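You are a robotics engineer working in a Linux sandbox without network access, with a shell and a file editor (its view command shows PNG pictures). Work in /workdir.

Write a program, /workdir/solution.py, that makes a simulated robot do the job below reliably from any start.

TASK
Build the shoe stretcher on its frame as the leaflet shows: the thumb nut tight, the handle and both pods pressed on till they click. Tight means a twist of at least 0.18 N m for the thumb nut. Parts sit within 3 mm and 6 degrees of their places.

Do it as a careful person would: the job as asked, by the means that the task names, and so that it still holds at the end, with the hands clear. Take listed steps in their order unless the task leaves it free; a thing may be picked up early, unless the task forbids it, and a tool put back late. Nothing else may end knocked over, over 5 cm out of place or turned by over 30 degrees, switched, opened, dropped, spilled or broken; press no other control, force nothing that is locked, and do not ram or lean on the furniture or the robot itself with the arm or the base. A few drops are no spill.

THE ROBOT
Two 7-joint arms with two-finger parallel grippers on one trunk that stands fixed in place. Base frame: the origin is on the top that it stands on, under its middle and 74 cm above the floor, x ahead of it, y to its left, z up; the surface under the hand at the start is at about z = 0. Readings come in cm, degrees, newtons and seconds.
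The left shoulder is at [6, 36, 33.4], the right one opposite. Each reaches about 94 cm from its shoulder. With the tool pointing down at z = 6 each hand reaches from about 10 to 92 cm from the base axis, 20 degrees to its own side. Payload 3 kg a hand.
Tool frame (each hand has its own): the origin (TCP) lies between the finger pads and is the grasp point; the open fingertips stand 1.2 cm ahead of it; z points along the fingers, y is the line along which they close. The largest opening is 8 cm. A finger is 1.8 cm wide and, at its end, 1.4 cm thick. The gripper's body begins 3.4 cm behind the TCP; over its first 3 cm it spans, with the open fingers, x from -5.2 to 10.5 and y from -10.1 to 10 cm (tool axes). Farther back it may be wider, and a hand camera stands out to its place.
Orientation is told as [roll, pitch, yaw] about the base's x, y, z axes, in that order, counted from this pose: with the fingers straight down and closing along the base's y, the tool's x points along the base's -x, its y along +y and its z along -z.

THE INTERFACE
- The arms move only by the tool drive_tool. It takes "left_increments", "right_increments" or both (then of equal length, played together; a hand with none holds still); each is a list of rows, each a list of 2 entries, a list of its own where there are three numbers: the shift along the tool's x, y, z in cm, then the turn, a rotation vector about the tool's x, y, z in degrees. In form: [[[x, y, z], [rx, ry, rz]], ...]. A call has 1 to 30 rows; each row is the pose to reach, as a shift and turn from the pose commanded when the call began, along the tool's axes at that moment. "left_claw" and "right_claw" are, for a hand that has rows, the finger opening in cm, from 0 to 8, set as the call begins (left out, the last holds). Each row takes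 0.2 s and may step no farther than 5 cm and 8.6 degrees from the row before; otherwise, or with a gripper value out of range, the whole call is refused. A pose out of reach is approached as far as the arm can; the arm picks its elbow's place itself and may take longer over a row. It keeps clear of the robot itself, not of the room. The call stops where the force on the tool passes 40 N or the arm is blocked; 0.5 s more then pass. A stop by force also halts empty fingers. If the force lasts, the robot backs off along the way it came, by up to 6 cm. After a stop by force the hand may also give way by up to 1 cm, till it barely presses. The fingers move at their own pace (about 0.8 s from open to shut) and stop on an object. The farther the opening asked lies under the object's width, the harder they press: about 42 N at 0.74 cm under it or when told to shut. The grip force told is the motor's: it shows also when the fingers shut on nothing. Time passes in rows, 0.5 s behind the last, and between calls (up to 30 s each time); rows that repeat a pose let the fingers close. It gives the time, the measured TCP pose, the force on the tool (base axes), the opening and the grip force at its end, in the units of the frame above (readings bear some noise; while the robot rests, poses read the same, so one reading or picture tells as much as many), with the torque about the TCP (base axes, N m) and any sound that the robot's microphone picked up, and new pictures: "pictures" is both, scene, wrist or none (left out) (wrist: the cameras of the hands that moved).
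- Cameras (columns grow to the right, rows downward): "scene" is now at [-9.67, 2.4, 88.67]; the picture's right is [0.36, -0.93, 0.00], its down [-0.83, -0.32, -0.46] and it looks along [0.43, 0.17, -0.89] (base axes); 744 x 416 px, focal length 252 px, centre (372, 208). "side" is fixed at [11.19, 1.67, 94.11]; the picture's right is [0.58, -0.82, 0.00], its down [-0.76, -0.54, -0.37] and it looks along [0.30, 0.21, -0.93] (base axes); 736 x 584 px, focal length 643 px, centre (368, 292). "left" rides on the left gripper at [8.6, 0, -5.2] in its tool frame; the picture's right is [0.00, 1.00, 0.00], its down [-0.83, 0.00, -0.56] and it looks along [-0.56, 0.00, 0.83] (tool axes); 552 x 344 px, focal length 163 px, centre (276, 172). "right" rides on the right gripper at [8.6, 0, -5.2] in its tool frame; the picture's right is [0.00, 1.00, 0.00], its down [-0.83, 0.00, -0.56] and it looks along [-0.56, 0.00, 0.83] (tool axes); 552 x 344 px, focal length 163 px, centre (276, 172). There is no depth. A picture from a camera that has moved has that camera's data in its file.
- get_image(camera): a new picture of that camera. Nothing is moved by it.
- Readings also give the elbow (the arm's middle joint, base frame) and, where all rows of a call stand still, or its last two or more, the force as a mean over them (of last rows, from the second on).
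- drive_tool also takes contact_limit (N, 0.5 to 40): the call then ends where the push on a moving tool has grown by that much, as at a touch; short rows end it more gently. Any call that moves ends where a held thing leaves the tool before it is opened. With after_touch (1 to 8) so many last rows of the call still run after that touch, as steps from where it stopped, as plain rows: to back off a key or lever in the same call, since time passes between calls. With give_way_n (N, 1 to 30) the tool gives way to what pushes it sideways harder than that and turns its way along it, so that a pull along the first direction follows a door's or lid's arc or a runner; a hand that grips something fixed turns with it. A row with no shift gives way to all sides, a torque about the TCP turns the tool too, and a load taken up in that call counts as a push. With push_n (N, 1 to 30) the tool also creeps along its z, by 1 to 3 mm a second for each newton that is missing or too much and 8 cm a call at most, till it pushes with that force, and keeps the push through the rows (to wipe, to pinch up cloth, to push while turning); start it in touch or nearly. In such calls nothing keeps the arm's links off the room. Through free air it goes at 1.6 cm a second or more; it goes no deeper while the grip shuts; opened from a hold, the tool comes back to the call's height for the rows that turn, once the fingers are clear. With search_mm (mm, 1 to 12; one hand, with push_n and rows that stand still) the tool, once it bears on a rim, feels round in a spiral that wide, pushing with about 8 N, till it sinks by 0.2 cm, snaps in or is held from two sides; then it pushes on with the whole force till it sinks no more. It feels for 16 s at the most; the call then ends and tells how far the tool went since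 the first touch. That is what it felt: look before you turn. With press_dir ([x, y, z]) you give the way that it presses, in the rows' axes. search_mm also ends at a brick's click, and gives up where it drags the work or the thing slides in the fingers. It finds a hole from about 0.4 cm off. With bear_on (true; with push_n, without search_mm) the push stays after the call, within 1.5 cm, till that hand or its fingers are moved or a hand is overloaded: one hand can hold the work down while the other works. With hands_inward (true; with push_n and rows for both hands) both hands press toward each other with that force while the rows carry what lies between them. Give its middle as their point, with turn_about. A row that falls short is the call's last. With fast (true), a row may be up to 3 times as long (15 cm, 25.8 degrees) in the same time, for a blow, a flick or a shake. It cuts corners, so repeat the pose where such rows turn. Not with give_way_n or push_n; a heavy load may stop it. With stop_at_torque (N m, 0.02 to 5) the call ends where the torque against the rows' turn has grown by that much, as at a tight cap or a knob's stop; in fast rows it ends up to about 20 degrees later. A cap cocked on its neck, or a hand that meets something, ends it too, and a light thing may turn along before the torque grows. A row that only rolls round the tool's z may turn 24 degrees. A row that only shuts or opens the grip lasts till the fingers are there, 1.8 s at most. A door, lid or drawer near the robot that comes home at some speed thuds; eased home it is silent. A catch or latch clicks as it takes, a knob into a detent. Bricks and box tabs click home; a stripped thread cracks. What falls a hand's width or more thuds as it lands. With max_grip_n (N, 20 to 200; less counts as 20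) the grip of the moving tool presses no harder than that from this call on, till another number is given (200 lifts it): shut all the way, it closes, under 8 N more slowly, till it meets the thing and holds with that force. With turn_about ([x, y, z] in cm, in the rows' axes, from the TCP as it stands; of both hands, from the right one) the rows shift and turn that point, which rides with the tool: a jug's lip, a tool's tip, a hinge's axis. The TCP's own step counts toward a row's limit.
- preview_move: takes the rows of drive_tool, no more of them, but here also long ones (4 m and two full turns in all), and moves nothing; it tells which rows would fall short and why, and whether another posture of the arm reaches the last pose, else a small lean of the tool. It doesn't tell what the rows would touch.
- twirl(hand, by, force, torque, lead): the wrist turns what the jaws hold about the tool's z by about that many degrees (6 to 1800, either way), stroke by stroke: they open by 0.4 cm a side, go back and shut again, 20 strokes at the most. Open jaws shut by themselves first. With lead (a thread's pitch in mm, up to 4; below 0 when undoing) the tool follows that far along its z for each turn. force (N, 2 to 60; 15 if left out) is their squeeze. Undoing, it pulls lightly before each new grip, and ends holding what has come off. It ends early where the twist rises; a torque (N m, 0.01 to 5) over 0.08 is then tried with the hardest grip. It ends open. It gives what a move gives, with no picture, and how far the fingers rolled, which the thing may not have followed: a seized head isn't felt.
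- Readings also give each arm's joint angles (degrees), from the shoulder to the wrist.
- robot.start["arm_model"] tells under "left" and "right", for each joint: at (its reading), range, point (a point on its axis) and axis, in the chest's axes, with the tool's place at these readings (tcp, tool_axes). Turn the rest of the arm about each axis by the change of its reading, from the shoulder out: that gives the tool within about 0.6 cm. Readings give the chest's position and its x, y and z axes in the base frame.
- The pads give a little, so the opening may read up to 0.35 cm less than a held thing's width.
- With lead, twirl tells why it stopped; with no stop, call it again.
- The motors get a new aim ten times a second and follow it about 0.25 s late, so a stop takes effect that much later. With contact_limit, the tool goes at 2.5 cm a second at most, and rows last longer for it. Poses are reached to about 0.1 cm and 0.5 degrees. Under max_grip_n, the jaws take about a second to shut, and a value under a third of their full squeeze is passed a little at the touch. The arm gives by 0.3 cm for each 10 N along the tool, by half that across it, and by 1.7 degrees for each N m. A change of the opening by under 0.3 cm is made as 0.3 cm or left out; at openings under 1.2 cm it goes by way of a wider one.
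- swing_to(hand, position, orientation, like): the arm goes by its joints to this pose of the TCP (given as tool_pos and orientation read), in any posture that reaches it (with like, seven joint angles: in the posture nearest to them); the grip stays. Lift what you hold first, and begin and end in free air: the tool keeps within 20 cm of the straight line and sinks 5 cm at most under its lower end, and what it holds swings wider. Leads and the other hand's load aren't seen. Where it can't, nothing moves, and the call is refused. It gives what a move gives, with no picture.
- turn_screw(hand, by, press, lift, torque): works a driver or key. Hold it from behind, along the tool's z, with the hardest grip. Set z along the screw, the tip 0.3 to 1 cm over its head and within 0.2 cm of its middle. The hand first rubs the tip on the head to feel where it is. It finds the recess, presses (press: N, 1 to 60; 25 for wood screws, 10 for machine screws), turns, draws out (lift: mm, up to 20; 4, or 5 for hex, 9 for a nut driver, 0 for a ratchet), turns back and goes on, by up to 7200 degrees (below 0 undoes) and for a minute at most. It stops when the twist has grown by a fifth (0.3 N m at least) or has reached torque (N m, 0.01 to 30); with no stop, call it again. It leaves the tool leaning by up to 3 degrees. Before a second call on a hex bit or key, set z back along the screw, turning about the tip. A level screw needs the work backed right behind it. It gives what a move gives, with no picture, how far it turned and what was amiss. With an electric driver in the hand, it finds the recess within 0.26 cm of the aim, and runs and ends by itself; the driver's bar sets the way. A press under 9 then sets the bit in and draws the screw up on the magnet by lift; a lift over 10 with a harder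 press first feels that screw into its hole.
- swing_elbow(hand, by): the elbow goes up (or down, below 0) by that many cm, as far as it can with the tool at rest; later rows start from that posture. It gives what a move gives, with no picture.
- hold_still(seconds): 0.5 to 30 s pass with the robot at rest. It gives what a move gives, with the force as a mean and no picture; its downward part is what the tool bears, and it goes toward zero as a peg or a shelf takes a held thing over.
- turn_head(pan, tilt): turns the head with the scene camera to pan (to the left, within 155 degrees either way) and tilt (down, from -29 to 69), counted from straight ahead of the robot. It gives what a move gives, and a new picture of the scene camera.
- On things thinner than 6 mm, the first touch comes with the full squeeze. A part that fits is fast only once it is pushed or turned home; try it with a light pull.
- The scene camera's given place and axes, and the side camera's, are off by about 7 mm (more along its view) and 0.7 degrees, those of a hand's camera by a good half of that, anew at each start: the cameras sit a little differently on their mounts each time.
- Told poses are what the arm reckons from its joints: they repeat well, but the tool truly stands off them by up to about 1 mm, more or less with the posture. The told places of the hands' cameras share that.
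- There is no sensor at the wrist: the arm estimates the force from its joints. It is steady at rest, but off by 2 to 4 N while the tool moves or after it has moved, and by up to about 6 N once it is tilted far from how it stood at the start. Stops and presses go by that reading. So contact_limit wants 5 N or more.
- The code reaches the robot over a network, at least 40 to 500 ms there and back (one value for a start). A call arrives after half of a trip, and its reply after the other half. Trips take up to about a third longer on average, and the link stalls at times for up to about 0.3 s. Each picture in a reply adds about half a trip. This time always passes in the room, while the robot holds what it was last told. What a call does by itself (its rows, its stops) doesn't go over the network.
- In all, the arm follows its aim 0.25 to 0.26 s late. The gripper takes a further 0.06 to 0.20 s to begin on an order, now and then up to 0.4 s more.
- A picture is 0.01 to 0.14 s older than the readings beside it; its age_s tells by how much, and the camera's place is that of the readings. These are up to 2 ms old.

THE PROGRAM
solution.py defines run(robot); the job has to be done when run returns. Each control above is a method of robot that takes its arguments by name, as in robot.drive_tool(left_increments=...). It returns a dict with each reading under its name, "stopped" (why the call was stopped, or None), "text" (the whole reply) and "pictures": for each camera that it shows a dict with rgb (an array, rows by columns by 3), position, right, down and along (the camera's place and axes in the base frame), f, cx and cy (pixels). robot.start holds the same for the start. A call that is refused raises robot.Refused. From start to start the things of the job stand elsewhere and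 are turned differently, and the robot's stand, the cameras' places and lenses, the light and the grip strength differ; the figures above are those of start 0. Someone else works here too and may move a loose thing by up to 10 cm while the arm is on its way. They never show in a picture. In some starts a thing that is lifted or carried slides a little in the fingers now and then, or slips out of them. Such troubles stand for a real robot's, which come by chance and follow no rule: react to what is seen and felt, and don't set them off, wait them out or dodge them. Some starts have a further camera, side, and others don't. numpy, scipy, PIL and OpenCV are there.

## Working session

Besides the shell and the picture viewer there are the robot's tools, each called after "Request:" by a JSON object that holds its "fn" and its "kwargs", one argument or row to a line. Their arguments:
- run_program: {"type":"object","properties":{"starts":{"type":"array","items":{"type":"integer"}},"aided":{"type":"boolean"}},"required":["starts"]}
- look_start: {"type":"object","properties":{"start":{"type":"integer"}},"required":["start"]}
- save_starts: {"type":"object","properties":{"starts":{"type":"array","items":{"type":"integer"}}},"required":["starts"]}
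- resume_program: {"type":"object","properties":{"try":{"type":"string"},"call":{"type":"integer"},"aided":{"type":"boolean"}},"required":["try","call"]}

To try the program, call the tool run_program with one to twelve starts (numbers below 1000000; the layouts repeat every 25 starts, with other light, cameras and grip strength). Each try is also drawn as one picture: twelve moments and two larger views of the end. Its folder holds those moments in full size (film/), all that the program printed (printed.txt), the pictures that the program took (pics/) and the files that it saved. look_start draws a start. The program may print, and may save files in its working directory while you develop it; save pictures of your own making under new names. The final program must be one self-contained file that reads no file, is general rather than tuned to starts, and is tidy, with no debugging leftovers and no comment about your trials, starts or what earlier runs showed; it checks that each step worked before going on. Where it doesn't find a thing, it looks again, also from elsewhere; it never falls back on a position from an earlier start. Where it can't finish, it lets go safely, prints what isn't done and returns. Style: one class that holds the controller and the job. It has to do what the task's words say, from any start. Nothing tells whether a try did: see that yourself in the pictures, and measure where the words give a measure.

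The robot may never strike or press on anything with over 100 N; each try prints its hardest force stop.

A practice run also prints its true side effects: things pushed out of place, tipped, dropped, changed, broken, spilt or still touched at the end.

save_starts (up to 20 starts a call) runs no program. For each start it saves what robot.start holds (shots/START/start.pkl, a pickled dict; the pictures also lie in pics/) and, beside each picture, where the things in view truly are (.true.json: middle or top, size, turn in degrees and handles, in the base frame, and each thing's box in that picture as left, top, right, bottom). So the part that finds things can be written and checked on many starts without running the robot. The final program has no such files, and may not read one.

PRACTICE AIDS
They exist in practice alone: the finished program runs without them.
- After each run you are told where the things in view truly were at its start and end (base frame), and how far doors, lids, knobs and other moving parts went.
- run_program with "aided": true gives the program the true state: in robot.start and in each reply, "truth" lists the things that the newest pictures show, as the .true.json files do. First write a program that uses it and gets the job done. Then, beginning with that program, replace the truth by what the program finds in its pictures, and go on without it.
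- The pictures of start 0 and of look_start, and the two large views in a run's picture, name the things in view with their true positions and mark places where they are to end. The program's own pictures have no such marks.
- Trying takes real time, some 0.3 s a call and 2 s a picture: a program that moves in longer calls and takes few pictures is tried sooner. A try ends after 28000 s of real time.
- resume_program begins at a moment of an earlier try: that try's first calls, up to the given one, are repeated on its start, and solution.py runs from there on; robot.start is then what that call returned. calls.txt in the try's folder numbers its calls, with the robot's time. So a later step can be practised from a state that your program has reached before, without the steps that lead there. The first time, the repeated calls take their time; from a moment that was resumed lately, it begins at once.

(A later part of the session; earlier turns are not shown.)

```bash
cd /workdir; cat src/c_arm.py src/d_vision.py
```

```text
# ---------------------------------------------------------------- arm kinematics

COLUMN_RADII = np.array([9.6, 9.6, 6.7, 5.3, 8.1, 8.3, 9.6, 9.6, 8, 14])
LIMB_RADII = np.array([6.5, 6, 5.5, 4, 2.9, 4.9, 7.2, 5, 5, 4.5, 4.2, 4.2, 1.8, 3, 3])


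def arm_of(start, hand):
    """An arm's joints in the base frame, and the mount of its camera."""
    model, chest = start["arm_model"][hand], start["chest position"]
    tool = pose(np.add(model["tcp"], chest))
    tool[:3, :3] = Rotation.from_matrix(np.transpose(model["tool_axes"])).as_matrix()
    axis, point = unit(np.array(model["axis"], float)), np.add(model["point"], chest)
    cross = np.cross(np.eye(3), axis[:, None])
    low, high = np.transpose(model["range"])
    mount = inv(tool_pose(start[f"{hand}_tool_pos"], *start[f"{hand}_orientation"])) @ camera_pose(start["pictures"][hand])
    return Record(hand=hand, at=np.array(model["at"]), low=low, high=high, axis=axis, cross=cross, square=cross @ cross,
                  point=point, base=point[0, :2], side=-np.sign(axis[0, 2]), tool=tool, mount=mount, mishaps=[])


def forward(arm, joints):
    """Tool poses, joint points and joint axes for rows of joint angles."""
    angle = np.radians(joints - arm.at)[..., None, None]
    turns = np.eye(3) + np.sin(angle) * arm.cross + (1 - np.cos(angle)) * arm.square
    R, t = np.tile(np.eye(3), (len(joints), 1, 1)), np.zeros((len(joints), 3))
    points, axes = [], []
    for i in range(7):
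        points.append(R @ arm.point[i] + t)
        axes.append(R @ arm.axis[i])
        R = R @ turns[:, i]
        t = points[-1] - R @ arm.point[i]
    tool = np.tile(np.eye(4), (len(joints), 1, 1))
    tool[:, :3, :3], tool[:, :3, 3] = R @ arm.tool[:3, :3], R @ arm.tool[:3, 3] + t
    return tool, np.stack(points, 1), np.stack(axes, 1)


def inverse(arm, goal, joints, rounds):
    """Moves rows of joint angles by least steps toward a tool pose; tells which of them got there."""
    low, high = arm.low + 1.5, arm.high - 1.5
    for remaining in range(rounds, -1, -1):
        tool, points, axes = forward(arm, joints)
        turn = Rotation.from_matrix(goal[:3, :3] @ tool[:, :3, :3].transpose(0, 2, 1)).as_rotvec()
        error = np.c_[goal[:3, 3] - tool[:, :3, 3], 20 * turn]
        there = norm(error, axis=1) < 0.15
        if there.all() or not remaining:
            return joints, there
        J = np.concatenate([np.cross(axes, tool[:, None, :3, 3] - points), 20 * axes], 2)
        J = J * np.where((joints <= low) | (joints >= high), 0.2, 1)[..., None]
        move = np.degrees(J @ np.linalg.solve(J.transpose(0, 2, 1) @ J + np.eye(6), error[..., None]))[..., 0]
        move *= np.minimum(1, 30 / (np.abs(move).max(1, keepdims=True) + 1e-9))
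        joints = np.clip(joints + move, low, high)


def arm_balls(arm, joints):
    """Centres of the balls that fill both arms' columns (COLUMN_RADII) and this arm from the elbow on (LIMB_RADII)."""
    tool, point, axis = forward(arm, joints)
    shoulder, wrist = point[:, 1], point[:, 5]
    column = [shoulder - (0, 0, h) for h in (27, 21, 15, 9)] + [shoulder + s * axis[:, 1] for s in (-6, 6)]
    column += [shoulder * (1, -1, 1) - (0, 0, h) for h in (27, 21, 15, 0)]
    limb = [point[:, 3]] + [wrist + back * arm.side * axis[:, 4] - aside * axis[:, 5]
                            for back, aside in ((28, 0), (22, 0), (15, 5), (8, 6.6), (0, 7), (0, 0))]
    hand = [(0, 0, -24), (0, 0, -19), (0, 0, -14), (0, -7, -6.5), (0, 7, -6.5), (8, 0, -6), (0, -3.5, -1), (0, 3.5, -1)]
    return np.stack(column, 1), np.concatenate([np.stack(limb, 1), carry(tool, hand)], 1)


def postures(arm, tool):
    """Different sets of joint angles that reach a tool pose."""
    x, y, _ = tool[:3, 3] - arm.point[0]
    bearing = arm.side * np.degrees(np.arctan2(y, x))
    wrists = ((0, 60), (-70, 25), (70, 25))
    seeds = [(swing - bearing, 15, -swing, 130, *wrist, roll) for swing, wrist, roll in product(range(-70, 71, 35), wrists, (-160, -45, 70))]
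    joints, there = inverse(arm, tool, np.clip(seeds, arm.low, arm.high), 14)
    return joints[there & ((np.abs(joints[:, 4]) < 100) | (joints[:, 5] > 15))]


# ---------------------------------------------------------------- pictures

PALM_ROW = 286
NOTHING = np.zeros((0, 3, 3))

# Ranges of brightness, warmth (red against blue) and purple (both against green), as logarithms against the table top.
PAINTS = {
    "wood": [(-2, 2), (0.07, 0.42), (-0.12, 0.08)],
    "steel": [(-0.9, 2), (-0.6, -0.17), (0, 0.25)],
    "white": [(-0.35, 2), (-0.5, -0.12), (0, 0.2)],
    "black": [(-3, -0.05), (-0.7, -0.2), (0.02, 0.28)],
    "brass": [(-2, 2), (0.2, 1.5), (-1, -0.14)],
    "blue": [(-2, 2), (-2, -0.62), (0.1, 0.6)],
    "red": [(-3, 1), (0.1, 2), (0.4, 2)],
}


def camera_pose(picture):
    T = pose(picture["position"])
    T[:3, :3] = Rotation.from_matrix(np.transpose([picture[k] for k in ("right", "down", "along")])).as_matrix()
    return T


def project(view, points):
    local = (points - view.camera[:3, 3]) @ view.camera[:3, :3]
    return view.centre + view.f * local[..., :2] / np.maximum(local[..., 2:], 1)


def sample(image, pixels, method=cv2.INTER_LINEAR):
    """Values at any array of pixels; zero outside of the picture."""
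    flat = pixels.reshape(-1, 2).astype(np.float32)
    rows = np.resize(flat, (len(flat) // 256 + 1, 256, 2))
    values = cv2.remap(image, rows, None, method).reshape(-1, *image.shape[2:])
    return values[:len(flat)].reshape(pixels.shape[:-1] + image.shape[2:])


def fingers(opening):
    """The two fingers as solids in the tool frame."""
    levels = ((1.15, 0.9, 0, 1.6), (-0.6, 0.95, 0, 1.7), (-2.4, 1.1, 0.7, 2.9), (-3.4, 1.1, 0.7, 2.9))
    return [np.array([box(-x, x, side * (opening / 2 + inner), side * (opening / 2 + outer), z, z)[0]
                      for z, x, inner, outer in levels]) for side in (-1, 1)]


def tints(image):
    red, green, blue = cv2.split(np.log(cv2.GaussianBlur(image, (0, 0), 0.8) + 12))
    light = (red + green + blue) / 3
    tint = cv2.merge([light, red - blue + 0.12 * light, red + blue - 2 * green])
    middle = tint[:215:4, 60:-60:4].reshape(-1, 3)
    low, high = np.percentile(middle[:, 1], [40, 80])
    return tint - np.median(middle[(middle[:, 1] >= low) & (middle[:, 1] <= high)], 0)


def ridges(tint):
    """For each pixel, how clearly an edge runs near it, as a vector of the doubled angle of its normal."""
    dx, dy = (cv2.Sobel(tint, -1, *order, scale=1 / 8) * np.float32([1, 1.5, 1.5]) for order in ((1, 0), (0, 1)))
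    doubled = np.dstack([(dx * dx - dy * dy).sum(2), (2 * dx * dy).sum(2)])
    return cv2.GaussianBlur(doubled / (norm(doubled, axis=2, keepdims=True) + 0.04 ** 2), (0, 0), 1.3)


def paint_map(view, paint):
    """For each pixel, how well it fits a paint and whether it is free. Washed-out pixels tell nothing about the pale paints."""
    if paint not in view.paints:
        low, high = np.float32(PAINTS[paint]).T
        inside = np.minimum(view.tint - low, high - view.tint) / np.float32([0.5, 0.1, 0.08])
        fits = np.clip(inside + 0.5, 0, 1).prod(2)
        if paint not in ("black", "blue", "red"):
            fits = np.maximum(fits, np.clip((view.image.max(2) - 238) / 25, 0, 0.5))
        view.paints[paint] = np.dstack([fits * view.free, view.free])
    return view.paints[paint]


def make_view(picture, tool, opening, mount):
    image = picture["rgb"].astype(np.float32)
    solids = [carry(tool, rings) for rings in fingers(opening)]
    view = Record(image=image, tint=tints(image), paints={}, tool=tool, camera=tool @ mount, f=picture["f"],
                  centre=np.array([picture["cx"], picture["cy"]]) - 0.5,
                  fingers=np.concatenate([faces(rings)[0] for rings in solids]))
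    free = np.zeros(image.shape[:2], np.uint8)
    free[:PALM_ROW] = 1
    for rings in solids:
        cv2.fillConvexPoly(free, cv2.convexHull(project(view, rings.reshape(-1, 3)).astype(np.int32)), 0)
    view.free = cv2.erode(free, np.ones((5, 5), np.uint8)).astype(np.float32)
    view.ridges = np.dstack([ridges(view.tint) * view.free[..., None], view.free])
    return view


def worth(view, points):
    """How much a picture tells about points: nothing where they are covered or far off."""
    distance = norm(points - view.camera[:3, 3], axis=-1)
    return sample(view.free, project(view, points)) * np.clip((58 - distance) / 40, 0, 1) ** 2


# ---------------------------------------------------------------- measuring a pose

def drawn(edges, eye):
    """Which edge samples show as an outline or a crease, from one eye or from rows of them (the thing's axes)."""
    eye = np.float32(np.insert(eye, 3, 1, axis=-1) / norm(eye - edges.point.mean(0), axis=-1, keepdims=True))
    left, right = eye @ edges.left, eye @ edges.right
    return (left * right < 0) | (np.minimum(left, right) > edges.least)


def hidden(eye, points, triangles, slack):
    """Which points lie more than slack behind a triangle."""
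    corners = (triangles - eye).astype(np.float32)
    normal = np.cross(corners[:, 1] - corners[:, 0], corners[:, 2] - corners[:, 0])
    depth = (normal * corners[:, 0]).sum(1)
    corners, normal, depth = corners[depth < 0], normal[depth < 0], depth[depth < 0]
    ray = points - eye
    ray = (ray * (1 - slack / norm(ray, axis=1))[:, None]).astype(np.float32)
    hit = ray @ normal.T < depth
    for i in range(3):
        hit &= ray @ np.cross(corners[:, i], corners[:, i - 2]).T < 0
    return hit.any(1)


def edge_near(view, pixels, normal, reach):
    """How far along the normals the likeliest edges lie, each within its reach, and their contrast."""
    steps = np.arange(-reach.max(initial=2) - 1, reach.max(initial=2) + 1.01, 0.5)
    beside = normal[:, ::-1] * (1, -1) * np.array([-0.8, 0, 0.8])[:, None, None]
    profile = sample(view.image, (pixels + beside)[:, :, None] + steps[:, None] * normal[:, None], cv2.INTER_CUBIC).mean(0)
    change = profile[:, 2:] - profile[:, :-2]
    slope = np.sqrt((change ** 2).mean(2) + 4 * change.var(2))
    peak = (slope[:, 1:-1] >= slope[:, :-2]) & (slope[:, 1:-1] > slope[:, 2:])
    peak &= np.abs(steps[2:-2]) <= reach[:, None]
    merit = peak * np.sqrt(slope[:, 1:-1]) * np.exp(-0.5 * (steps[2:-2] / (0.8 * reach[:, None])) ** 2)
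    best, rows = merit.argmax(1), np.arange(len(pixels))
    before, top, after = (slope[rows, best + k] for k in range(3))
    offset = steps[best + 2] + 0.5 * np.clip(0.5 * (before - after) / (before - 2 * top + after - 1e-9), -0.5, 0.5)
    return offset, peak.any(1) * top / (profile.mean((1, 2)) + 25)


def match(shape, T, view, covers, reach):
    """Pairs a thing's edges with those of a picture; reach is in cm at the thing."""
    edges, eye = shape.fine, view.camera[:3, 3]
    index = np.flatnonzero(drawn(edges, carry(inv(T), eye)))
    points = carry(T, edges.point[index])
    pixels = project(view, points)
    depth = (points - eye) @ view.camera[:3, 2]
    tangent = (project(view, points + 0.05 * edges.tangent[index] @ T[:3, :3].T) - pixels) / 0.05
    length = norm(tangent, axis=1) * edges.length[index]
    keep = (pixels > 5).all(1) & (pixels < (view.image.shape[1] - 6, PALM_ROW)).all(1) & (depth > 2) & (length > 0.3)
    keep[keep] = ~hidden(eye, points[keep], carry(T, shape.triangles), np.where(edges.is_rim[index[keep]], 1.3, 0.25))
    corners = project(view, covers)
    covers = covers[(corners.max(1) > pixels.min(0, initial=999)).all(1) & (corners.min(1) < pixels.max(0, initial=0)).all(1)]
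    keep[keep] = ~hidden(eye, points[keep], np.concatenate([view.fingers, covers]), 0.15)
    points, pixels, depth, normal = points[keep], pixels[keep], depth[keep], unit(tangent[keep])[:, ::-1] * (1, -1)
    span = np.round(np.clip(reach * view.f / np.maximum(depth, 5), 2, 16))
    offset, contrast = edge_near(view, pixels, normal, span)
    slope = np.c_[view.f * normal, -(normal * (pixels - view.centre)).sum(1)] / depth[:, None]
    return Record(points=points, pixels=pixels, slope=slope @ view.camera[:3, :3].T, offset=offset,
                  length=np.minimum(length[keep], 4) / 4, sure=np.minimum(contrast / 0.09, 1) ** 2,
                  tolerance=span / 4)


def joined(matches):
    return Record(**{key: np.concatenate([vars(m)[key] for m in matches]) for key in vars(matches[0])})


def rates(found, frame):
    """Pixels that matched edges move for each cm and degree of a step in the given frame."""
    slope = found.slope @ frame[:3, :3]
    return np.c_[slope, np.radians(np.cross(carry(inv(frame), found.points), slope))]


def best_step(J, found, pull, spread):
    """Robust least squares with a prior that lies at pull."""
    step = np.zeros(len(spread))
    for power in (1, 1, 1, 2, 2, 2):
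        weight = found.length * found.sure / (1 + ((found.offset - J @ step) / found.tolerance) ** 2) ** power
        step = np.linalg.solve((J.T * weight) @ J + np.diag(spread ** -2.0), (J.T * weight) @ found.offset + pull / spread ** 2)
    return step


def correction(things, views, spread, reaches, pivot):
    """The motion that fits things (shape, pose, covers) to the pictures. Spread: its likely size in the axes of the pivot."""
    total = np.eye(4)
    for reach in reaches:
        motion = pivot @ total @ inv(pivot)
        found = joined([match(shape, motion @ T, view, covers, reach) for (shape, T, covers), view in product(things, views)])
        total = nudge(best_step(rates(found, pivot), found, -step_of(total), np.array(spread, float))) @ total
    return pivot @ total @ inv(pivot)


def refine(shape, T, views, covers, spread, reaches, pivot=None):
    pivot = pose(carry(T, shape.centre)) if pivot is None else pivot
    return correction([(shape, T, covers)], views, spread, reaches, pivot) @ T


def support(shape, T, views, covers):
    """The share of a thing's edges that the pictures bear out."""
    found = joined([match(shape, T, view, covers, 0.3) for view in views])
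    return (found.length * found.sure * np.exp(-found.offset ** 2 / 2)).sum() / (found.length.sum() + 1)


def adjust(frame, views, mount, told, reaches):
    """Fits the frame's pose and the camera's mount together; also tells how well they fit."""
    level = at_height(pose(frame[:3, 3], yaw=heading(frame)), 0)
    for reach in (*reaches, None):
        for view in views:
            view.camera = view.tool @ mount
        if reach is None:
            return support(SHAPES["frame"], frame, views, NOTHING), frame, mount
        matches = [match(SHAPES["frame"], frame, view, NOTHING, reach) for view in views]
        found = joined(matches)
        J = np.c_[rates(found, frame), -np.concatenate([rates(m, view.camera) for m, view in zip(matches, views)])]
        step = best_step(J, found, np.r_[step_of(inv(frame) @ level), step_of(inv(mount) @ told)],
                         np.array([3, 3, 0.02, 0.1, 0.1, 10, 0.4, 0.4, 0.6, 0.4, 0.4, 0.4]))
        frame, mount = frame @ nudge(step[:6]), mount @ nudge(step[6:])


# ---------------------------------------------------------------- finding a thing

def likeness(shape, poses, views):
    """How well the three best pictures of each of many poses show a thing there: shares for its edges and its paint."""
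    edges = shape.coarse
    weights = np.array([worth(view, poses[:, :3, :3] @ shape.centre + poses[:, :3, 3]) for view in views])
    weights *= weights >= np.sort(weights, 0)[-3:][0]
    sums = np.zeros((2 + 2 * len(shape.coats), len(poses)))
    for view, weight in zip(views, weights):
        rows = np.flatnonzero(weight)
        seen = (inv(view.camera) @ poses[rows])[:, :3].astype(np.float32)
        eye = -np.einsum("nji,nj->ni", seen[..., :3], seen[..., 3])

        def pixels(points, shown):
            points = np.c_[points, np.ones(len(points))].astype(np.float32)
            x, y, z = ((seen[:, axis] @ points.T).ravel()[shown] for axis in range(3))
            return np.stack([x, y], 1) * (view.f / np.maximum(z, 1))[:, None] + np.float32(view.centre)

        def add(slot, shown, count, values):
            sums[slot, rows] += weight[rows] * np.bincount(shown // count, values, len(rows))

        shown, count = np.flatnonzero(drawn(edges, eye)), len(edges.point)
        at = pixels(edges.point, shown)
        x, y = (pixels(edges.point + edges.tangent * edges.length[:, None] / 10, shown) - at).T
        length = np.hypot(x, y) + 1e-6
        across, diagonal, free = sample(view.ridges, at).T
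        add(0, shown, count, ((y * y - x * x) * across - 2 * x * y * diagonal) / length)
        add(1, shown, count, length * free)
        for k, (paint, (points, normals)) in enumerate(shape.coats.items(), 1):
            shown = np.flatnonzero(unit(eye - shape.centre) @ normals.T > 0.3)
            for slot, values in enumerate(sample(paint_map(view, paint), pixels(points, shown)).T):
                add(2 * k + slot, shown, len(points), values)
    shares = sums[::2] / (sums[1::2] + 0.1 * sums[1::2].max(1, keepdims=True) + 1e-6)
    return shares[0], shares[1:].mean(0)


def turned_about(poses, point, turns, shifts):
    """Rows of poses, each turned about a point of the thing and shifted, both in the base frame's axes."""
    moved = poses.copy()
    moved[:, :3, :3] = Rotation.from_rotvec(turns, degrees=True).as_matrix() @ poses[:, :3, :3]
    moved[:, :3, 3] += (poses[:, :3, :3] - moved[:, :3, :3]) @ point + shifts
    return moved


def leaders(poses, merit, count, cell):
    """The best poses, no two of them alike."""
    order = np.argsort(-merit)
    keys = np.round(np.c_[poses[:, :3, 3] / cell, 1.5 * poses[:, :3, 0]][order])
    return order[np.sort(np.unique(keys, axis=0, return_index=True)[1])[:count]]


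def guesses(shape, stances, views, area, taken, loose, rng):
    """Likely poses of a thing that stands in an area (two corners) as in one of the stances, give or take loose.

    taken tells which of some points lie inside other things.
    """
    def merits(poses):
        return sum(likeness(shape, poses, views)) - taken(carry(poses, [shape.centre])[:, 0])

    paint, (points, _) = list(shape.coats.items())[-1]
    core, around = points.mean(0), (int(6 * np.ptp(points, axis=0).max()) | 1,) * 2
    spots = np.mgrid[area[0][0]:area[1][0]:0.4, area[0][1]:area[1][1]:0.4].transpose(1, 2, 0)
    heights = np.round(stances[:, 2, :3] @ core + stances[:, 2, 3], 1)
    poses = []
    for height in np.unique(heights):
        places = np.insert(spots, 2, height, axis=2)
        weights = [worth(view, places) for view in views]
        heat = sum(w * sample(paint_map(view, paint), project(view, places))[..., 0] for w, view in zip(weights, views))
        heat /= sum(weights) + 0.05
        heat = np.maximum((heat - cv2.blur(heat, around)) * ~taken(places), 0.02).ravel() ** 3
        count = int(3000 * np.mean(heights == height) * (1 + loose)) + 1
        chosen = rng.choice(stances[heights == height], count)
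        shifts = rng.choice(places.reshape(-1, 3), count, p=heat / heat.sum()) - chosen[:, :3, :3] @ core - chosen[:, :3, 3]
        poses.append(turned_about(chosen, core, np.outer(rng.uniform(-180, 180, count), (0, 0, 1)), shifts * (1, 1, 0)))
    poses = np.concatenate(poses)
    for scale in (1, 0.7, 0.5, 0.35, 0.25):
        best = leaders(poses, merits(poses), int(90 * scale ** 2 * (1 + loose)), 1.5)
        kept = np.repeat(poses[best], int(12 / scale), 0)
        noise = scale * rng.normal(size=(len(kept), 6)) * rng.uniform(0, 1.3, (len(kept), 1))
        turns = noise[:, 3:] * (loose, loose, 1) * np.minimum(90 / shape.radius, 40)
        poses = turned_about(kept, core, turns, noise[:, :3] * (1, 1, loose) * (0.4 + 0.06 * shape.radius))
    return poses[leaders(poses, merits(poses), 4, 1.5)]


def calibrate(frame, views, told, rng):
    """The fit, the frame's pose and the camera's true mount, from pictures of the frame from several sides.

    The frame's place and heading and the shift of the mount are first searched for together.
    """
    shape, steps = SHAPES["frame"], np.zeros((1, 6))
    for scale in (1, 0.5, 0.3, 0.2, 0.12):
        steps = rng.choice(steps, int(3500 * scale)) + scale * rng.normal(size=(int(3500 * scale), 6)) * (0.6, 0.6, 0.6, 0.6, 0.6, 0.8)
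        poses = turned_about(np.tile(frame, (len(steps), 1, 1)), shape.centre, np.outer(steps[:, 2], UP), steps[:, :3] * (1, 1, 0))
        fits = sum(likeness(shape, shifted(poses, -steps[:, 3:] @ view.camera[:3, :3].T), [view])[0] for view in views)
        best = np.argsort(-fits)[:int(40 * scale)]
        steps, poses = steps[best], poses[best]
    fits = [adjust(T, views, told @ pose(step[3:]), told, (0.4, 0.3, 0.2, 0.15)) for T, step in zip(poses, steps)]
    _, frame, mount = max(fits, key=lambda fit: fit[0])
    return adjust(frame, views, mount, told, (0.2, 0.15, 0.15))
```

```bash
cd /workdir; cat src/e_parts.py src/f_plan.py
```

```text
# ---------------------------------------------------------------- how the parts are held and where they go

def grips(point, width, slack, yaw=0, leans=(0,), rolls=(0,), cost=0, firm=True, proud=0):
    """Tool poses in a part's axes, with the camera on either side; a leaning tool keeps its lowest corner as high.

    Only a firm grip serves for mounting. With the part on its seat, the fingers may reach by proud into the assembly.
    """
    found = []
    for lean, roll, flip in product(leans, rolls, (np.eye(4), FLIP)):
        lift = 0.9 * np.sin(np.radians(abs(lean))) - 1.2 * (1 - np.cos(np.radians(lean)))
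        tool = pose(np.add(point, (0, 0, lift)), yaw=yaw) @ pose(roll=roll) @ pose(pitch=lean) @ DOWN @ flip
        found.append(Record(tool=tool, holds=inv(tool), width=width, opening=min(width + slack, 8), firm=firm, proud=proud,
                            play=0.05 + 0.05 * width if firm else 0.7, cost=cost + abs(lean) / 12 + abs(roll) / 8))
    return found


def spins(step, ends=(0,)):
    return [pose(roll=roll, yaw=yaw) for roll in range(0, 360, step) for yaw in ends]


def part(seat, lead, gate, entry, press, grips, stances, alike=UPRIGHT, way=(0, 0, -1), drop=0, lax=0.9):
    """Seat and way are in the frame's axes; the rest is in the part's own.

    lead: the point that meets a pin or a hole first, at gate before the seat; it has to go in by entry.
    press: the point to press on. drop: how far over its seat it is let go. lax: the angle that it may be off.
    """
    return Record(seat=seat, lead=np.array(lead, float), gate=gate, entry=entry, press=np.array(press, float), grips=grips,
                  stances=np.array(stances), alike=np.array(alike), way=np.array(way, float), drop=drop, lax=lax)


GATE_GAP = 0.35
RUN_UP = 0.6
LEANS = (0, -15, 15, -30, 30, -45, 45)
HALVES = ("left half", "right half")
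CLICKING = ("handle", *SOCKETS)


def half_part(side):
    """Only deep grips hold a toe half. They leave no room for a finger at the seat, so it slides down the last of the way."""
    holds = []
    for x, y, z, width, cost in ((1.2, 1.95, 2, 3.55, 0), (2.8, 1.8, 1.7, 3.35, 1), (-3.6, 1.5, 2.3, 3, 0)):
        holds += grips((x, side * y, z), width, 2, leans=LEANS[:3], cost=cost, firm=x > 0, proud=0.1)
        holds += grips((x, side * y, z), width, 2, leans=LEANS[3:], cost=cost + 1, firm=False)
    return part(pose((6.36, side * 0.42, 1.4)), (-4.44, side * 1.18, 0), 4.9, 0.6, (-6.1, side * 1.3, 4.4), holds, UPRIGHT, drop=2.9)


def pod_part(name, side):
    holds = grips((-1.15, 0, 0.55), 1.5, 1.3, leans=(-12, -16), cost=-1, proud=0.5)
    holds += grips((-0.3, 0, 0.58), 1.5, 1.1, leans=LEANS, firm=False)
    for yaw in range(15, 180, 15):
        holds += grips((-0.15, 0, 0.58), 2, 1.1, yaw, LEANS, cost=3, firm=False)
    seat = pose(np.add((6.36, side * 0.42, 1.67), SOCKETS[name]), pitch=90)
    return part(seat, (1.16, 0, 0), 0.9, 0.5, (-1.14, 0, 0), holds, [pose((0, 0, 0.8))], spins(10), lax=4)


NUT_ON_TABLE = pose((0, 0, 0.7), pitch=90)
NUT_GRIPS = (grips((0, 0, 1.5), 2.4, 1.2) + grips((0, 0, 1.4), 2.4, 1, leans=LEANS, cost=0.5, firm=False)
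             + grips((0, 0, 1.85), 2.4, 1, leans=(0, -10, 10, -20, 20, -30, 30), cost=2, firm=False))
SPINDLE_GRIPS = (grips((0.6, 0, 0.62), 0.7, 1.8, proud=3) + grips((4.3, 0, 0.95), 1.5, 1.4, leans=LEANS, cost=1)
                 + grips((0.3, 0, 0.62), 0.7, 1.6, leans=LEANS, cost=1) + grips((-2.6, 0, 0.62), 0.7, 1.6, leans=LEANS, cost=5))
HEEL_GRIPS = (grips((1.2, 0, 3.2), 5.3, 2.2, leans=LEANS[:5]) + grips((1.2, 0, 4.2), 5.1, 2.2, leans=LEANS[:5], cost=1)
              + grips((0.3, 0, 4.2), 5.1, 2.2, 90, LEANS[:5], cost=1, firm=False))
YOKE_GRIPS = (grips((-1.2, 0, 0.8), 4.5, 1.5, leans=LEANS[:3], proud=0.3) + grips((0, 0, 0.85), 3.8, 0.9, 90, cost=1, proud=0.4)
              + grips((-1.2, 0, 0.45), 4.5, 1.2, leans=LEANS[:3], rolls=(-10, 10), firm=False)
              + grips((-1.2, 0, 1.11), 4.5, 1.2, cost=4) + grips((0, 0, 1.11), 3.8, 1.2, 90, cost=4))
WHEEL_GRIPS = grips((0, 0, 0.5), 3.6, 1.6, leans=LEANS[:3])
HANDLE_GRIPS = (grips((-0.6, 0, 0.82), 2.3, 1.4, leans=LEANS) + grips((-1.85, 0, 0.3), 2.3, 1.4, leans=LEANS, cost=0.5)
                + grips((0, 0, 0.82), 4.6, 1.2, 90, LEANS, firm=False))

PARTS = {
    "left half": half_part(1),
    "right half": half_part(-1),
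    "spindle": part(pose((-6.53, 0, 3.8)), (4.26, 0, 0), 1.8, 1.1, (1, 0, 0), SPINDLE_GRIPS,
                    [pose((0, 0, 2.65)), pose((0, 0, 0.75), pitch=-2.4)], spins(15), lax=0.6),
    "heel": part(pose((-7.33, 0, 1.4)), (0.05, 0, 0), 4.2, 0.6, (0.05, 0, 4.4), HEEL_GRIPS, UPRIGHT),
    "yoke": part(pose((3.06, 0, 5.95)), (0, 0, -0.15), 1.1, 0.55, (-0.6, 0, 0.15), YOKE_GRIPS,
                 [pose((0, 0, 1.75)), pose((0, 0, 0.15))], lax=1.5),
    "nut": part(pose((4.12, 0, 6.8), pitch=90), (0.7, 0, 0), 0.8, 0.2, (-0.7, 0, 0),
                [Record(**{**vars(grip), "tool": inv(NUT_ON_TABLE) @ grip.tool, "holds": grip.holds @ NUT_ON_TABLE}) for grip in NUT_GRIPS],
                [NUT_ON_TABLE], spins(15), lax=1.5),
    "wheel": part(pose((-12.38, 0, 3.8)), (0, 0, 0), 3.2, 0.7, (-0.7, 0, 1.3), WHEEL_GRIPS,
                  [pose((0, 0, 3.4)), pose((0, 0, 1.92))], spins(15, (0, 180)), (1, 0, 0), lax=1.5),
    "handle": part(pose((-15.8, 0, 3.8)), (2.33, 0, 0), 1.4, 0.7, (-2.31, 0, 0), HANDLE_GRIPS,
                   [pose((0, 0, 2.58)), pose((0, 0, 1.23))], spins(10), (1, 0, 0), lax=1.5),
    "white pod": pod_part("white pod", 1),
    "blue pod": pod_part("blue pod", -1),
}
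ORDER = list(PARTS)
HOLDERS = {"spindle": ("rest", 0), "handle": ("rest", -13.75), "yoke": ("board", 0), "wheel": ("board", -6.4)}


def fallen(name, turns, *pinches):
    """How a part may lie after a fall (roll and pitch), and how to pinch it then (a point, an axis and the width there).

    A part that can't be set right in one go is first turned into the first of these poses.
    """
    poses = [pose(roll=roll, pitch=pitch) for roll, pitch in turns]
    return Record(poses=[raised(T, -carry(T, SHAPES[name].hull)[:, 2].min()) for T in poses], pinches=pinches)


FALLEN = {
    **{name: fallen(name, [(0, -90), (90 * side, 0), (-128 * side, 7)], ((1.5, 1.85 * side, 1.3), 1, 3.6),
                    ((0.8, 1.7 * side, 1.65), 2, 3.3), ((2.8, 1.6 * side, 1.4), 2, 2.8)) for name, side in zip(HALVES, (1, -1))},
    "spindle": fallen("spindle", [], ((0.6, 0, 0), 1, 0.7)),
    "heel": fallen("heel", [(0, 90), (95, -4), (-95, -4), (180, 0)], ((1, 0, 2.2), 1, 5.3), ((0.2, 0, 2.2), 0, 5.3), ((0.5, 0, 2.2), 2, 4.4)),
    "yoke": fallen("yoke", [], ((-1.2, 0, 0), 1, 4.5), ((0, 0, 0), 0, 3.8)),
    "nut": fallen("nut", [(0, 0), (0, 46), (0, -90)], ((-0.2, 0, 0), 1, 2.4)),
    "wheel": fallen("wheel", [(0, 90)], ((0, 0, 0), 1, 3.7)),
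    "handle": fallen("handle", [(0, 90)], ((0, 0, 0), 1, 2.3)),
    **{name: fallen(name, [(0, -48), (0, -80)], ((-0.3, 0, 0), 1, 1.5)) for name in SOCKETS},
}

# ---------------------------------------------------------------- keeping clear

CELL = 0.25
SPOTS = np.mgrid[-15:95:CELL, -70:115:CELL].transpose(1, 2, 0)
MAST = np.float32(100 * (norm(SPOTS - (1.6, 0.8), axis=2) < 5))
TRUNK = np.maximum(MAST, 42 * (norm(np.abs(SPOTS - (6, 0)) - (0, 36), axis=2) < 7.8))
HOME = {"left": (15, -20, 0, 135, 0, 65, -45), "right": (-15, -20, 0, 135, 0, 65, -45)}
PARKED = {"left": (-25, -33, -30, 142, -17, 68, -45), "right": (-42, -31, 13, 144, 8, 66, -33)}
NO_LOAD = np.zeros((0, 3))

HAND = np.concatenate([skin(faces(rings)[0], 0.9)[0] for rings in (
    box(-2.2, 2.2, -10.2, 10.2, -4.4, -3.4), box(-3.2, 3.2, -10.2, 10.2, -10, -4.4), box(-5.2, -3.2, -1.6, 1.6, -9, -4.4),
    box(3.2, 7.2, -1.6, 1.6, -9, -5), box(7.2, 10.5, -1.6, 1.6, -8, -4.2), lathe([(4.6, -20), (4.6, -10)]))]
    + [np.linspace((x, -y, z), (x, y, z), 17) for x, y, z in
       ((-2.2, 10.2, -3.4), (2.2, 10.2, -3.4), (-3.2, 10.2, -4.4), (3.2, 10.2, -4.4), (-5.2, 1.6, -4.4), (10.5, 1.6, -4.2))])
FINGERS = np.concatenate([np.r_[skin(faces(rings)[0], 0.35)[0], rings[0]] for rings in fingers(0)])


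def finger_points(opening):
    return FINGERS + np.outer(np.repeat([-0.5, 0.5], len(FINGERS) // 2), (0, opening, 0))


def cells(points):
    index = np.clip(np.round((points[..., :2] - SPOTS[0, 0]) / CELL).astype(int), 0, np.subtract(SPOTS.shape[:2], 1))
    return index[..., 0], index[..., 1]


def relief(things, heights=0):
    """A map of heights with some things on it."""
    heights = np.zeros(SPOTS.shape[:2], np.float32) + np.float32(heights)
    for name, T in things.items():
        points = carry(T, SHAPES[name].cloud)
        np.maximum.at(heights, cells(points), np.float32(points[:, 2]))
    return Record(heights=heights, grown={}, for_arm=cv2.dilate(np.maximum(heights, MAST), disc(6)))


def terrain(world, without=None):
    """The relief of the things, of the leaflet behind the frame and of the work places on both sides, but for where a part lies."""
    along, across = carry(inv(world["frame"]), np.insert(SPOTS, 2, 0, axis=2))[..., :2].transpose(2, 0, 1)
    leaflets = np.clip(1.4 * (across - 18.3), 0, 27) * ((np.abs(along + 2.2) < 21.5) | (along > 31) | (along < -44))
    neighbours = np.select([along < -56, along < -45, along > 29.5], [7, 1.5, 2.4], 0)
    for name in PARTS.keys() & world.keys():
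        centre = carry(world[name], SHAPES[name].centre)
        if neighbours[cells(centre + np.outer((-1, 1), (0, SHAPES[name].radius, 0)))].any():
            neighbours[norm(SPOTS - centre[:2], axis=2) < SHAPES[name].radius + 2] = 0
    return relief({name: T for name, T in world.items() if name != without}, np.maximum(leaflets, neighbours))


def disc(radius):
    reach = int(radius / CELL)
    return np.uint8(np.hypot(*np.mgrid[-reach:reach + 1, -reach:reach + 1]) <= reach + 0.3)


def headroom(ground, tools, points, aside):
    """For each tool pose, how high points that ride with it stay over all that lies within aside of them."""
    if aside not in ground.grown:
        ground.grown[aside] = np.maximum(cv2.dilate(ground.heights, disc(aside)), TRUNK)
    points = carry(tools, points)
    return (points[..., 2] - ground.grown[aside][cells(points)]).min(1)


def cramp(arm, ground, tools, width, opening, allowance=0):
    """A cost for how tightly the hand fits at each tool pose, infinite where it doesn't, and for mishaps at like poses."""
    cost = np.full(len(tools), np.inf)
    wrist = norm(tools[:, :2, 3] - 25 * tools[:, :2, 2] - arm.base, axis=1)
    rows = np.flatnonzero((tools[:, 2, 2] < -0.15) & (wrist > 24) & (wrist < 79))
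    rows = rows[tools[rows, 2, 3] - 3.4 * tools[rows, 2, 2] > 10 * np.abs(tools[rows, 2, 1])]
    tips = np.r_[finger_points(width), finger_points(opening)]
    for price, finger_gap, hand_gap in ((6, 0, 0.25), (3, 0.25, 0.5), (1, 0.25, 1), (0, 0.5, 1.5)):
        rows = rows[headroom(ground, tools[rows], HAND, hand_gap) > 0.15 + hand_gap / 2]
        rows = rows[headroom(ground, tools[rows], tips, finger_gap * (not allowance)) > 0.04 - allowance]
        cost[rows] = price + 8 * np.abs(tools[rows, 2, 1]) + np.maximum(0, np.abs(wrist[rows] - 52) - 22) / 2
    for T in arm.mishaps:
        cost += 3 * np.exp(-(norm(tools[:, :3, 3] - T[:3, 3], axis=1) / 3) ** 2 - (turns_between(T[None], tools)[0] / 25) ** 2)
    return cost


def leeway(arm, ground, joints):
    """For rows of joint angles, about how many cm the arm is from its limits, from itself and from the room."""
    column, limb = arm_balls(arm, joints)
    own = norm(column[:, :, None] - limb[:, None], axis=3) - COLUMN_RADII[:, None] - LIMB_RADII
    room = limb[:, :9, 2] - LIMB_RADII[:9] - ground.for_arm[cells(limb[:, :9])]
    limits = np.minimum(joints - arm.low, arm.high - joints) / 4 - 0.4
    return np.minimum.reduce([own.min((1, 2)), room.min(1), limits.min(1)])


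def follow(arm, ground, joints, path):
    """For each posture, the least leeway while the tool follows a path (below zero where it can't) and the last angles."""
    least, joints = np.full(len(joints), 3.0), joints.copy()
    for tool in path:
        rows = np.flatnonzero(least > -1)
        if not len(rows):
            break
        joints[rows], there = inverse(arm, tool, joints[rows], 4)
        least[rows] = np.where(there, np.minimum(least[rows], leeway(arm, ground, joints[rows])), -9)
    return least, joints


def ways(ground, A, B, opening, load=NO_LOAD):
    """Paths from over A to over B that stay as low as the hand and its load allow, the plainest first."""
    yaw = (heading(B @ pose(yaw=90)) - heading(A @ pose(yaw=90)) + 180) % 360 - 180
    tilt = step_of(inv(A) @ pose(yaw=-yaw) @ B)[3:]
    shift = B[:3, 3] - A[:3, 3]
    points = np.r_[HAND, finger_points(opening), load]
    for turn_at, turn in product((None, 0.5, 1, 0), [yaw] + [yaw - np.copysign(360, yaw)] * int(abs(yaw) > 30)):
        corners = np.array([(0, 0), (1, 1)] if turn_at is None else [(0, 0), (turn_at, 0), (turn_at, 1), (1, 1)], float)
        steps = (np.diff(corners, axis=0) * (norm(shift) / 3, (abs(turn) + norm(tilt)) / 8)).max(1)
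        marks = np.r_[0, np.cumsum(steps + 1e-6)]
        at = np.linspace(0, marks[-1], 2 * int(np.ceil(marks[-1])) + 1)
        moved, turned = (np.interp(at, marks, share)[:, None] for share in corners.T)
        path = np.tile(A, (len(at), 1, 1))
        path[:, :3, :3] = (Rotation.from_euler("z", turned * turn, degrees=True).as_matrix() @ A[:3, :3]
                           @ Rotation.from_rotvec(turned * tilt, degrees=True).as_matrix())
        path[:, :3, 3] += moved * shift
        needed = path[:, 2, 3] + np.maximum(0, 0.9 - headroom(ground, path, points, 1.25))
        gaps = np.abs(np.subtract.outer(np.arange(len(at)), np.arange(len(at))))
        path[:, 2, 3] = (needed - 1.2 * np.maximum(gaps - 2, 0)).max(1)
        if path[:, 2, 3].max() < max(A[2, 3], B[2, 3], 25) + 1:
            yield list(path[::2])


def through(*poses):
    """Rows along straight lines through poses, the first left out."""
    return [row for A, B in zip(poses, poses[1:]) for row in line(A, B, 4.5, 8.4)]


def backed(tool, distance=4.5):
    return tool @ pose((0, 0, -distance))


def way_out(arm, ground, tool, load=NO_LOAD):
    """Rows from a tool pose up into free air, away from the shoulder and the mast where these are near."""
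    outward = np.r_[tool[:2, 3] - arm.base, 0]
    top = shifted(at_height(tool, max(tool[2, 3], 25)), unit(outward) * max(0, 38 - norm(outward)))
    top[0, 3] = max(top[0, 3], 32)
    return through(tool, *next(ways(ground, tool, top, 8, load), []), top)


def lookouts(ground, place, yaws):
    """Tool poses from which the camera sees a place well: from over it, and from higher up and farther back."""
    tools = np.array([tool_pose((*place[:2], max(place[2] + 11, 15) + back / 2), yaw=yaw) @ pose((2 + back, 0, 0))
                      for back, yaw in product((0, 10), yaws)])
    return shifted(tools, np.outer(np.clip(2 - headroom(ground, tools, HAND, 1.5), 0, 15), UP))


def arrivals(arm, ground, goal, ahead, hint):
    """Postures in free air that suit going down to a goal and on from there, and how much leeway each of them leaves."""
    joints = np.r_[postures(arm, goal), hint]
    coming, tops = follow(arm, ground, joints, [goal, *way_out(arm, ground, goal)])
    least = np.minimum(coming, follow(arm, ground, joints, ahead)[0]).clip(max=1.5)
    return tops[least > 0], least[least > 0]


def swings(arm, ground, joints, ends, leeways):
    """Rows of postures that lead through free air to one of the ends, in short steps; the best first."""
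    def clear(before, after):
        sweep = np.linspace(before, after, 16)
        return headroom(ground, forward(arm, sweep)[0], HAND, 1.25).min() > 5 and leeway(arm, ground, sweep).min() > -0.5

    for via, end in product(([], [HOME[arm.hand]]), ends[np.argsort(norm(ends - joints, axis=1) / 300 - leeways)]):
        stops = np.array([joints, *via, end])
        if all(map(clear, stops, stops[1:])):
            yield np.concatenate([np.linspace(before, after, 2 + int(np.abs(after - before)[:6].max() / 45))[1:]
                                  for before, after in zip(stops, stops[1:])])


# ---------------------------------------------------------------- choosing a move

STAGING_COST = 4
SHOVING_COST = 6.5


def workable(arm, ground, moves, ways_of):
    """The best of some moves that the arm can make in one go, with its path and the postures that it may begin in."""
    known, best, tried = {}, None, 0

    def usable(tool):
        key = tool.round(2).tobytes()
        if key not in known:
            joints = postures(arm, tool)
            least = follow(arm, ground, joints, [tool, backed(tool), *way_out(arm, ground, backed(tool))])[0]
            least *= headroom(ground, np.array([backed(tool, 2), backed(tool)]), HAND, 0.25).min() > 0.2
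            known[key] = joints[least > 0.3], least[least > 0.3]
        return known[key]

    for move in sorted(moves, key=lambda move: move.cost):
        if move.cost == np.inf or len(known) > 70 or tried > 14 or (best and move.cost > best.cost - 0.5):
            break
        if len(usable(move.take)[0]) and len(usable(move.put)[0]):
            tried += 1
            for way in ways_of(move):
                move.path = through(move.take, *way, move.put, backed(move.put)) + way_out(arm, ground, backed(move.put))
                joints, least = usable(move.take)
                least = np.minimum(least, follow(arm, ground, joints, move.path)[0])
                if least.max() > 0.3:
                    move.cost += 4 * max(0, 1.2 - least.max())
                    move.arm, move.postures = arm, joints[least > 0.3]
                    best = move if not best or move.cost < best.cost else best
                    break
    return best


def carrying(ground, name, run_in):
    """Gives the ways of a move that lifts a part; run_in leads to its last pose."""
    def ways_of(move):
        before = shifted(move.put, -run_in)
        return ([*way, before] for way in ways(ground, move.take, before, move.grip.width, carry(move.grip.holds, SHAPES[name].hull)))

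    return ways_of


def placing_move(arm, name, world, ends, run_in, kind):
    """Takes a part by one of its grips and brings it to one of the poses ends."""
    item, ground, mounting, moves = PARTS[name], terrain(world, name), kind == "mount", []
    for grip in item.grips:
        if grip.firm or not mounting:
            takes, puts = world[name] @ item.alike @ grip.tool, ends @ grip.tool
            take_costs = cramp(arm, ground, takes, grip.width, grip.opening)
            if np.isfinite(take_costs).any():
                put_costs = cramp(arm, ground, puts, grip.width, grip.width + 0.8, grip.proud * mounting)
                costs = grip.cost + take_costs[:, None] + put_costs + turns_between(takes, puts) / 90
                moves += [Record(kind=kind, cost=costs[i, j], grip=grip, take=takes[i], put=puts[j], end=ends[j])
                          for i, j in np.argwhere(np.isfinite(costs))]
    return workable(arm, ground, moves, carrying(ground, name, run_in))


def seat_of(name, world):
    return world["frame"] @ PARTS[name].seat


def cheapest(moves, good_enough):
    """The best of some moves, or the first that is good enough; they are worked out only as far as needed."""
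    best = None
    for move in filter(None, moves):
        best = move if not best or move.cost < best.cost else best
        if best.cost < good_enough:
            break
    return best


def mounting_move(arms, name, world):
    item = PARTS[name]
    ends = raised(seat_of(name, world), item.drop) @ item.alike
    run_in = way_of(name, world) * (item.gate + GATE_GAP + RUN_UP - item.drop)
    return cheapest((placing_move(arm, name, world, ends, run_in, "mount") for arm in arms), 2.5)


def roomy_spots(arm, name, world):
    """Places on the table to put a part down, the roomiest near by first."""
    heights = np.maximum(terrain(world, name).heights, TRUNK)
    heights[np.abs(SPOTS[..., 1] - world["frame"][1, 3]) > 34] += 1
    low, high = (cv2.distanceTransform(np.uint8(heights < top), cv2.DIST_L2, 5) * CELL for top in (0.1, 4.5))
    merit = (np.minimum(low - SHAPES[name].radius, 5) + np.minimum(high, 14) / 2 - norm(SPOTS - world[name][:2, 3], axis=2) / 12
             - np.maximum(np.abs(norm(SPOTS - arm.base, axis=2) - 50) - 18, 0) / 2 - np.maximum(18 - SPOTS[..., 0], 0))
    for _ in range(3):
        spot = SPOTS.reshape(-1, 2)[merit.argmax()]
        yield np.r_[spot, 0]
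        merit[norm(SPOTS - spot, axis=2) < 12] = -99


def staging_move(arm, arms, name, world, later):
    """A move to a roomy place from which the part can be mounted in the later world; its cost counts both."""
    stance = shifted(PARTS[name].stances[-1], -SHAPES[name].centre * (1, 1, 0))
    for spot in roomy_spots(arm, name, world):
        ends = np.array([pose(spot, yaw=yaw) @ stance for yaw in range(0, 360, 20)])
        while len(ends) and (move := placing_move(arm, name, world, ends, -2 * UP, "stage")):
            if then := mounting_move(arms, name, {**later, name: move.end}):
                move.cost += then.cost + STAGING_COST
                return move
            ends = ends[[apart(end, move.end)[1] > 50 for end in ends]]
    return None


def lean_from(name, T, stance):
    """The angle by which a part leans out of a stance, and the direction that would be up in it."""
    ups = PARTS[name].alike[:, :3, :3] @ stance[2, :3] @ T[:3, :3].T
    return np.degrees(np.arccos(ups[:, 2].max().clip(-1, 1))), ups[ups[:, 2].argmax()]


def toppled(name, T):
    return lean_from(name, T, PARTS[name].stances[-1])[0] > 20


def release(name, holds, stance):
    """The cost and the pose, over the origin, in which to let go of a held part so that it settles into a stance."""
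    shape, best = SHAPES[name], (np.inf, None)
    height = carry(stance, shape.centre)[2]
    for lean in range(-75, 76, 5):
        end = tool_pose((0, 0, 0), pitch=lean) @ holds
        tilt, up = lean_from(name, end, stance)
        if tilt < (33 if height < 3 else 8):
            end, tilt = (levelled(end, up, UP), 0) if tilt < 8 else (end, tilt)
            end = shifted(end, -carry(end, shape.centre))
            tool = end @ inv(holds)
            end = raised(end, -np.r_[carry(end, shape.hull), carry(tool, HAND) - 0.4, carry(tool, FINGERS) - 0.1][:, 2].min())
            cost = (tilt + 40 * max(carry(end, shape.centre)[2] - height, 0)) / 4 + abs(lean) / 45
            best = min(best, (cost, end), key=lambda option: option[0])
    return best


def pinches(name, T):
    """Grips that serve to set a fallen part right. The fingers close level, which turns the part square to them."""
    spun, alone = T @ PARTS[name].alike, relief({name: T})
    goals = [PARTS[name].stances[-1]] + [stance for stance in FALLEN[name].poses[:1] if lean_from(name, T, stance)[0] > 45]
    for point, axis, width in FALLEN[name].pinches:
        slopes = np.abs(spun[:, 2, axis])
        for lying in spun[slopes < min(slopes.min() + 0.1, 0.75)][:12]:
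            across, centre = lying[:3, axis], carry(lying, point)
            squared = levelled(lying @ pose(point), across, unit(across * (1, 1, 0))) @ pose(np.negative(point))
            opening = min(width + 1.4 + 4 * abs(across[2]), 8)
            for lean, yaw, lift in product(range(-50, 51, 10), (-90, 90), (0, 0.35, 0.7, 1)):
                tool = tool_pose(centre + lift * UP, pitch=lean, yaw=np.degrees(np.arctan2(across[1], across[0])) + yaw)
                if headroom(alone, tool[None], np.r_[HAND, finger_points(opening)], 0)[0] > 0:
                    for detour, goal in enumerate(goals):
                        cost, end = release(name, inv(tool) @ squared, goal)
                        if cost < 15:
                            yield Record(tool=inv(T) @ tool, holds=inv(tool) @ squared, width=width, opening=opening, play=0.7,
                                         end=end, cost=cost + 10 * detour + 2 * lift + 6 * abs(across[2]))


def righting_move(arm, name, world, grips):
    """Turns a part that has fallen over back into its stance, or part of the way there."""
    T, ground = world[name], terrain(world, name)
    costs = np.array([grip.cost + cramp(arm, ground, (T @ grip.tool)[None], grip.width, grip.opening)[0] / 3 for grip in grips])

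    def moves_to(spot):
        for i in np.argsort(costs)[:40]:
            take, ends = T @ grips[i].tool, np.array([pose(spot, yaw=yaw) @ grips[i].end for yaw in range(0, 360, 30)])
            puts = ends @ inv(grips[i].holds)
            totals = costs[i] + cramp(arm, ground, puts, grips[i].width, grips[i].width + 1.2) / 3 + turns_between(take[None], puts)[0] / 90
            yield from (Record(kind="right", cost=cost, grip=grips[i], take=take, put=put, end=end) for cost, put, end in zip(totals, puts, ends))

    return cheapest((workable(arm, ground, moves_to(spot), carrying(ground, name, -2 * UP)) for spot in roomy_spots(arm, name, world)), np.inf)


def prods(name, T, bearing):
    """Tool poses with the fingertips just behind a part, and their grips. Spread fingers keep it from turning."""
    shape, alone, way = SHAPES[name], relief({name: T}), pose(yaw=bearing)[:3, 0]
    hull = carry(T, shape.hull)
    length, breadth = np.ptp(hull @ way), np.ptp(hull @ np.cross(UP, way))
    spread = min(0.35 * breadth, 5)
    for (opening, yaw), lean, share in product(((spread, 0), (spread, 180), *product([0], range(0, 360, 90))), LEANS, (0.1, 0.4)):
        tool, tips = tool_pose(carry(T, shape.centre), pitch=lean, yaw=bearing + yaw), finger_points(opening)
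        tool = raised(tool, 0.1 + share * hull[:, 2].max() - carry(tool, tips)[:, 2].min())
        row = np.array([shifted(tool, -way * back) for back in np.arange(shape.radius + 5, 0, -0.25)])
        if first := np.argmax(headroom(alone, row, tips, 0.5) < 0.05):
            cost = abs(lean) / 20 + 2 * share + length / breadth + (0 if opening else shape.radius / 2)
            yield row[first - 1], Record(tool=inv(T) @ row[first - 1], opening=opening, cost=cost)


def taking_costs(arms, ground, poses, grips, alike):
    """How hard it is to get hold of a part at each of some poses."""
    spun = (poses[:, None] @ alike).reshape(-1, 4, 4)
    costs = [grip.cost + cramp(arm, ground, spun @ grip.tool, grip.width, grip.opening) for arm, grip in product(arms, grips)]
    return np.min(costs, 0).reshape(len(poses), -1).min(1)


def shoving_move(arms, name, world, grips, alike):
    """Slides a part that lies on the table to where one of some grips can take it."""
    shape, T, moves = SHAPES[name], world[name], {arm.hand: [] for arm in arms}
    ground, whole = terrain(world, name), terrain(world)
    for bearing in range(0, 360, 30) if carry(T, shape.hull)[:, 2].min() < 0.25 else ():
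        slides = np.outer(np.arange(1, 17), pose(yaw=bearing)[:3, 0])
        ends = np.array([shifted(T, slide) for slide in slides])
        ends = ends[:np.cumprod(headroom(ground, ends, shape.hull, 0) > -0.2).sum()]
        starts = [(cramp(arm, whole, take[None], grip.opening, grip.opening)[0], arm, take, grip)
                  for (take, grip), arm in product(prods(name, T, bearing) if len(ends) > 3 else (), arms)]
        starts = [start for start in starts if start[0] < np.inf]
        if not starts:
            continue
        costs = taking_costs(arms, ground, ends, grips, alike) + 3 * (headroom(ground, ends, shape.hull, 1.25) < -0.2)
        costs = np.maximum.reduce([costs[1:-2], costs[2:-1], costs[3:]]) + np.arange(2, len(ends) - 1) / 3
        for k, (tight, arm, take, grip) in product(2 + np.argsort(costs)[:min(np.isfinite(costs).sum(), 3)], starts):
            path = np.array([shifted(take, slide) for slide in slides[:k + 2]])
            cost = costs[k - 2] + grip.cost + max(tight, *cramp(arm, ground, path, grip.opening, grip.opening))
            moves[arm.hand].append(Record(kind="shove", cost=SHOVING_COST + cost, grip=grip, take=take, put=path[-1], end=ends[k]))
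    return cheapest((workable(arm, ground, moves[arm.hand], lambda move: [[]]) for arm in arms), 0)


def next_move(arms, name, world, stuck=False):
    """Mounts a part, or first brings it somewhere better. A part that is stuck on the frame goes back to the table."""
    def moves():
        yield None if stuck else mounting_move(arms, name, world)
        yield from (staging_move(arm, arms, name, world, world) for arm in arms)

    best = cheapest(moves(), STAGING_COST + 3)
    if best and best.cost < SHOVING_COST + 6:
        return best
    if not toppled(name, world[name]):
        return cheapest([best, shoving_move(arms, name, world, PARTS[name].grips, PARTS[name].alike)], 0)
    if not best and (grips := list(pinches(name, world[name]))):
        return cheapest((righting_move(arm, name, world, grips) for arm in arms), 0) or shoving_move(arms, name, world, grips[::3], UPRIGHT)
    return best


def early_move(arms, name, world):
    """A move that gets a part out of a place that the parts before it would wall in, if it lies in one."""
    later = {**world, **{other: seat_of(other, world) for other in ORDER[:ORDER.index(name)]}}
    late = next_move(arms, name, later)
    if late and late.cost < 2.5 * STAGING_COST:
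        return None
    early = cheapest((staging_move(arm, arms, name, world, later) for arm in arms), 2.5 * STAGING_COST)
    if not early and not late:
        return shoving_move(arms, name, world, PARTS[name].grips, PARTS[name].alike)
    return early if early and (not late or early.cost < late.cost - 2) else None
```

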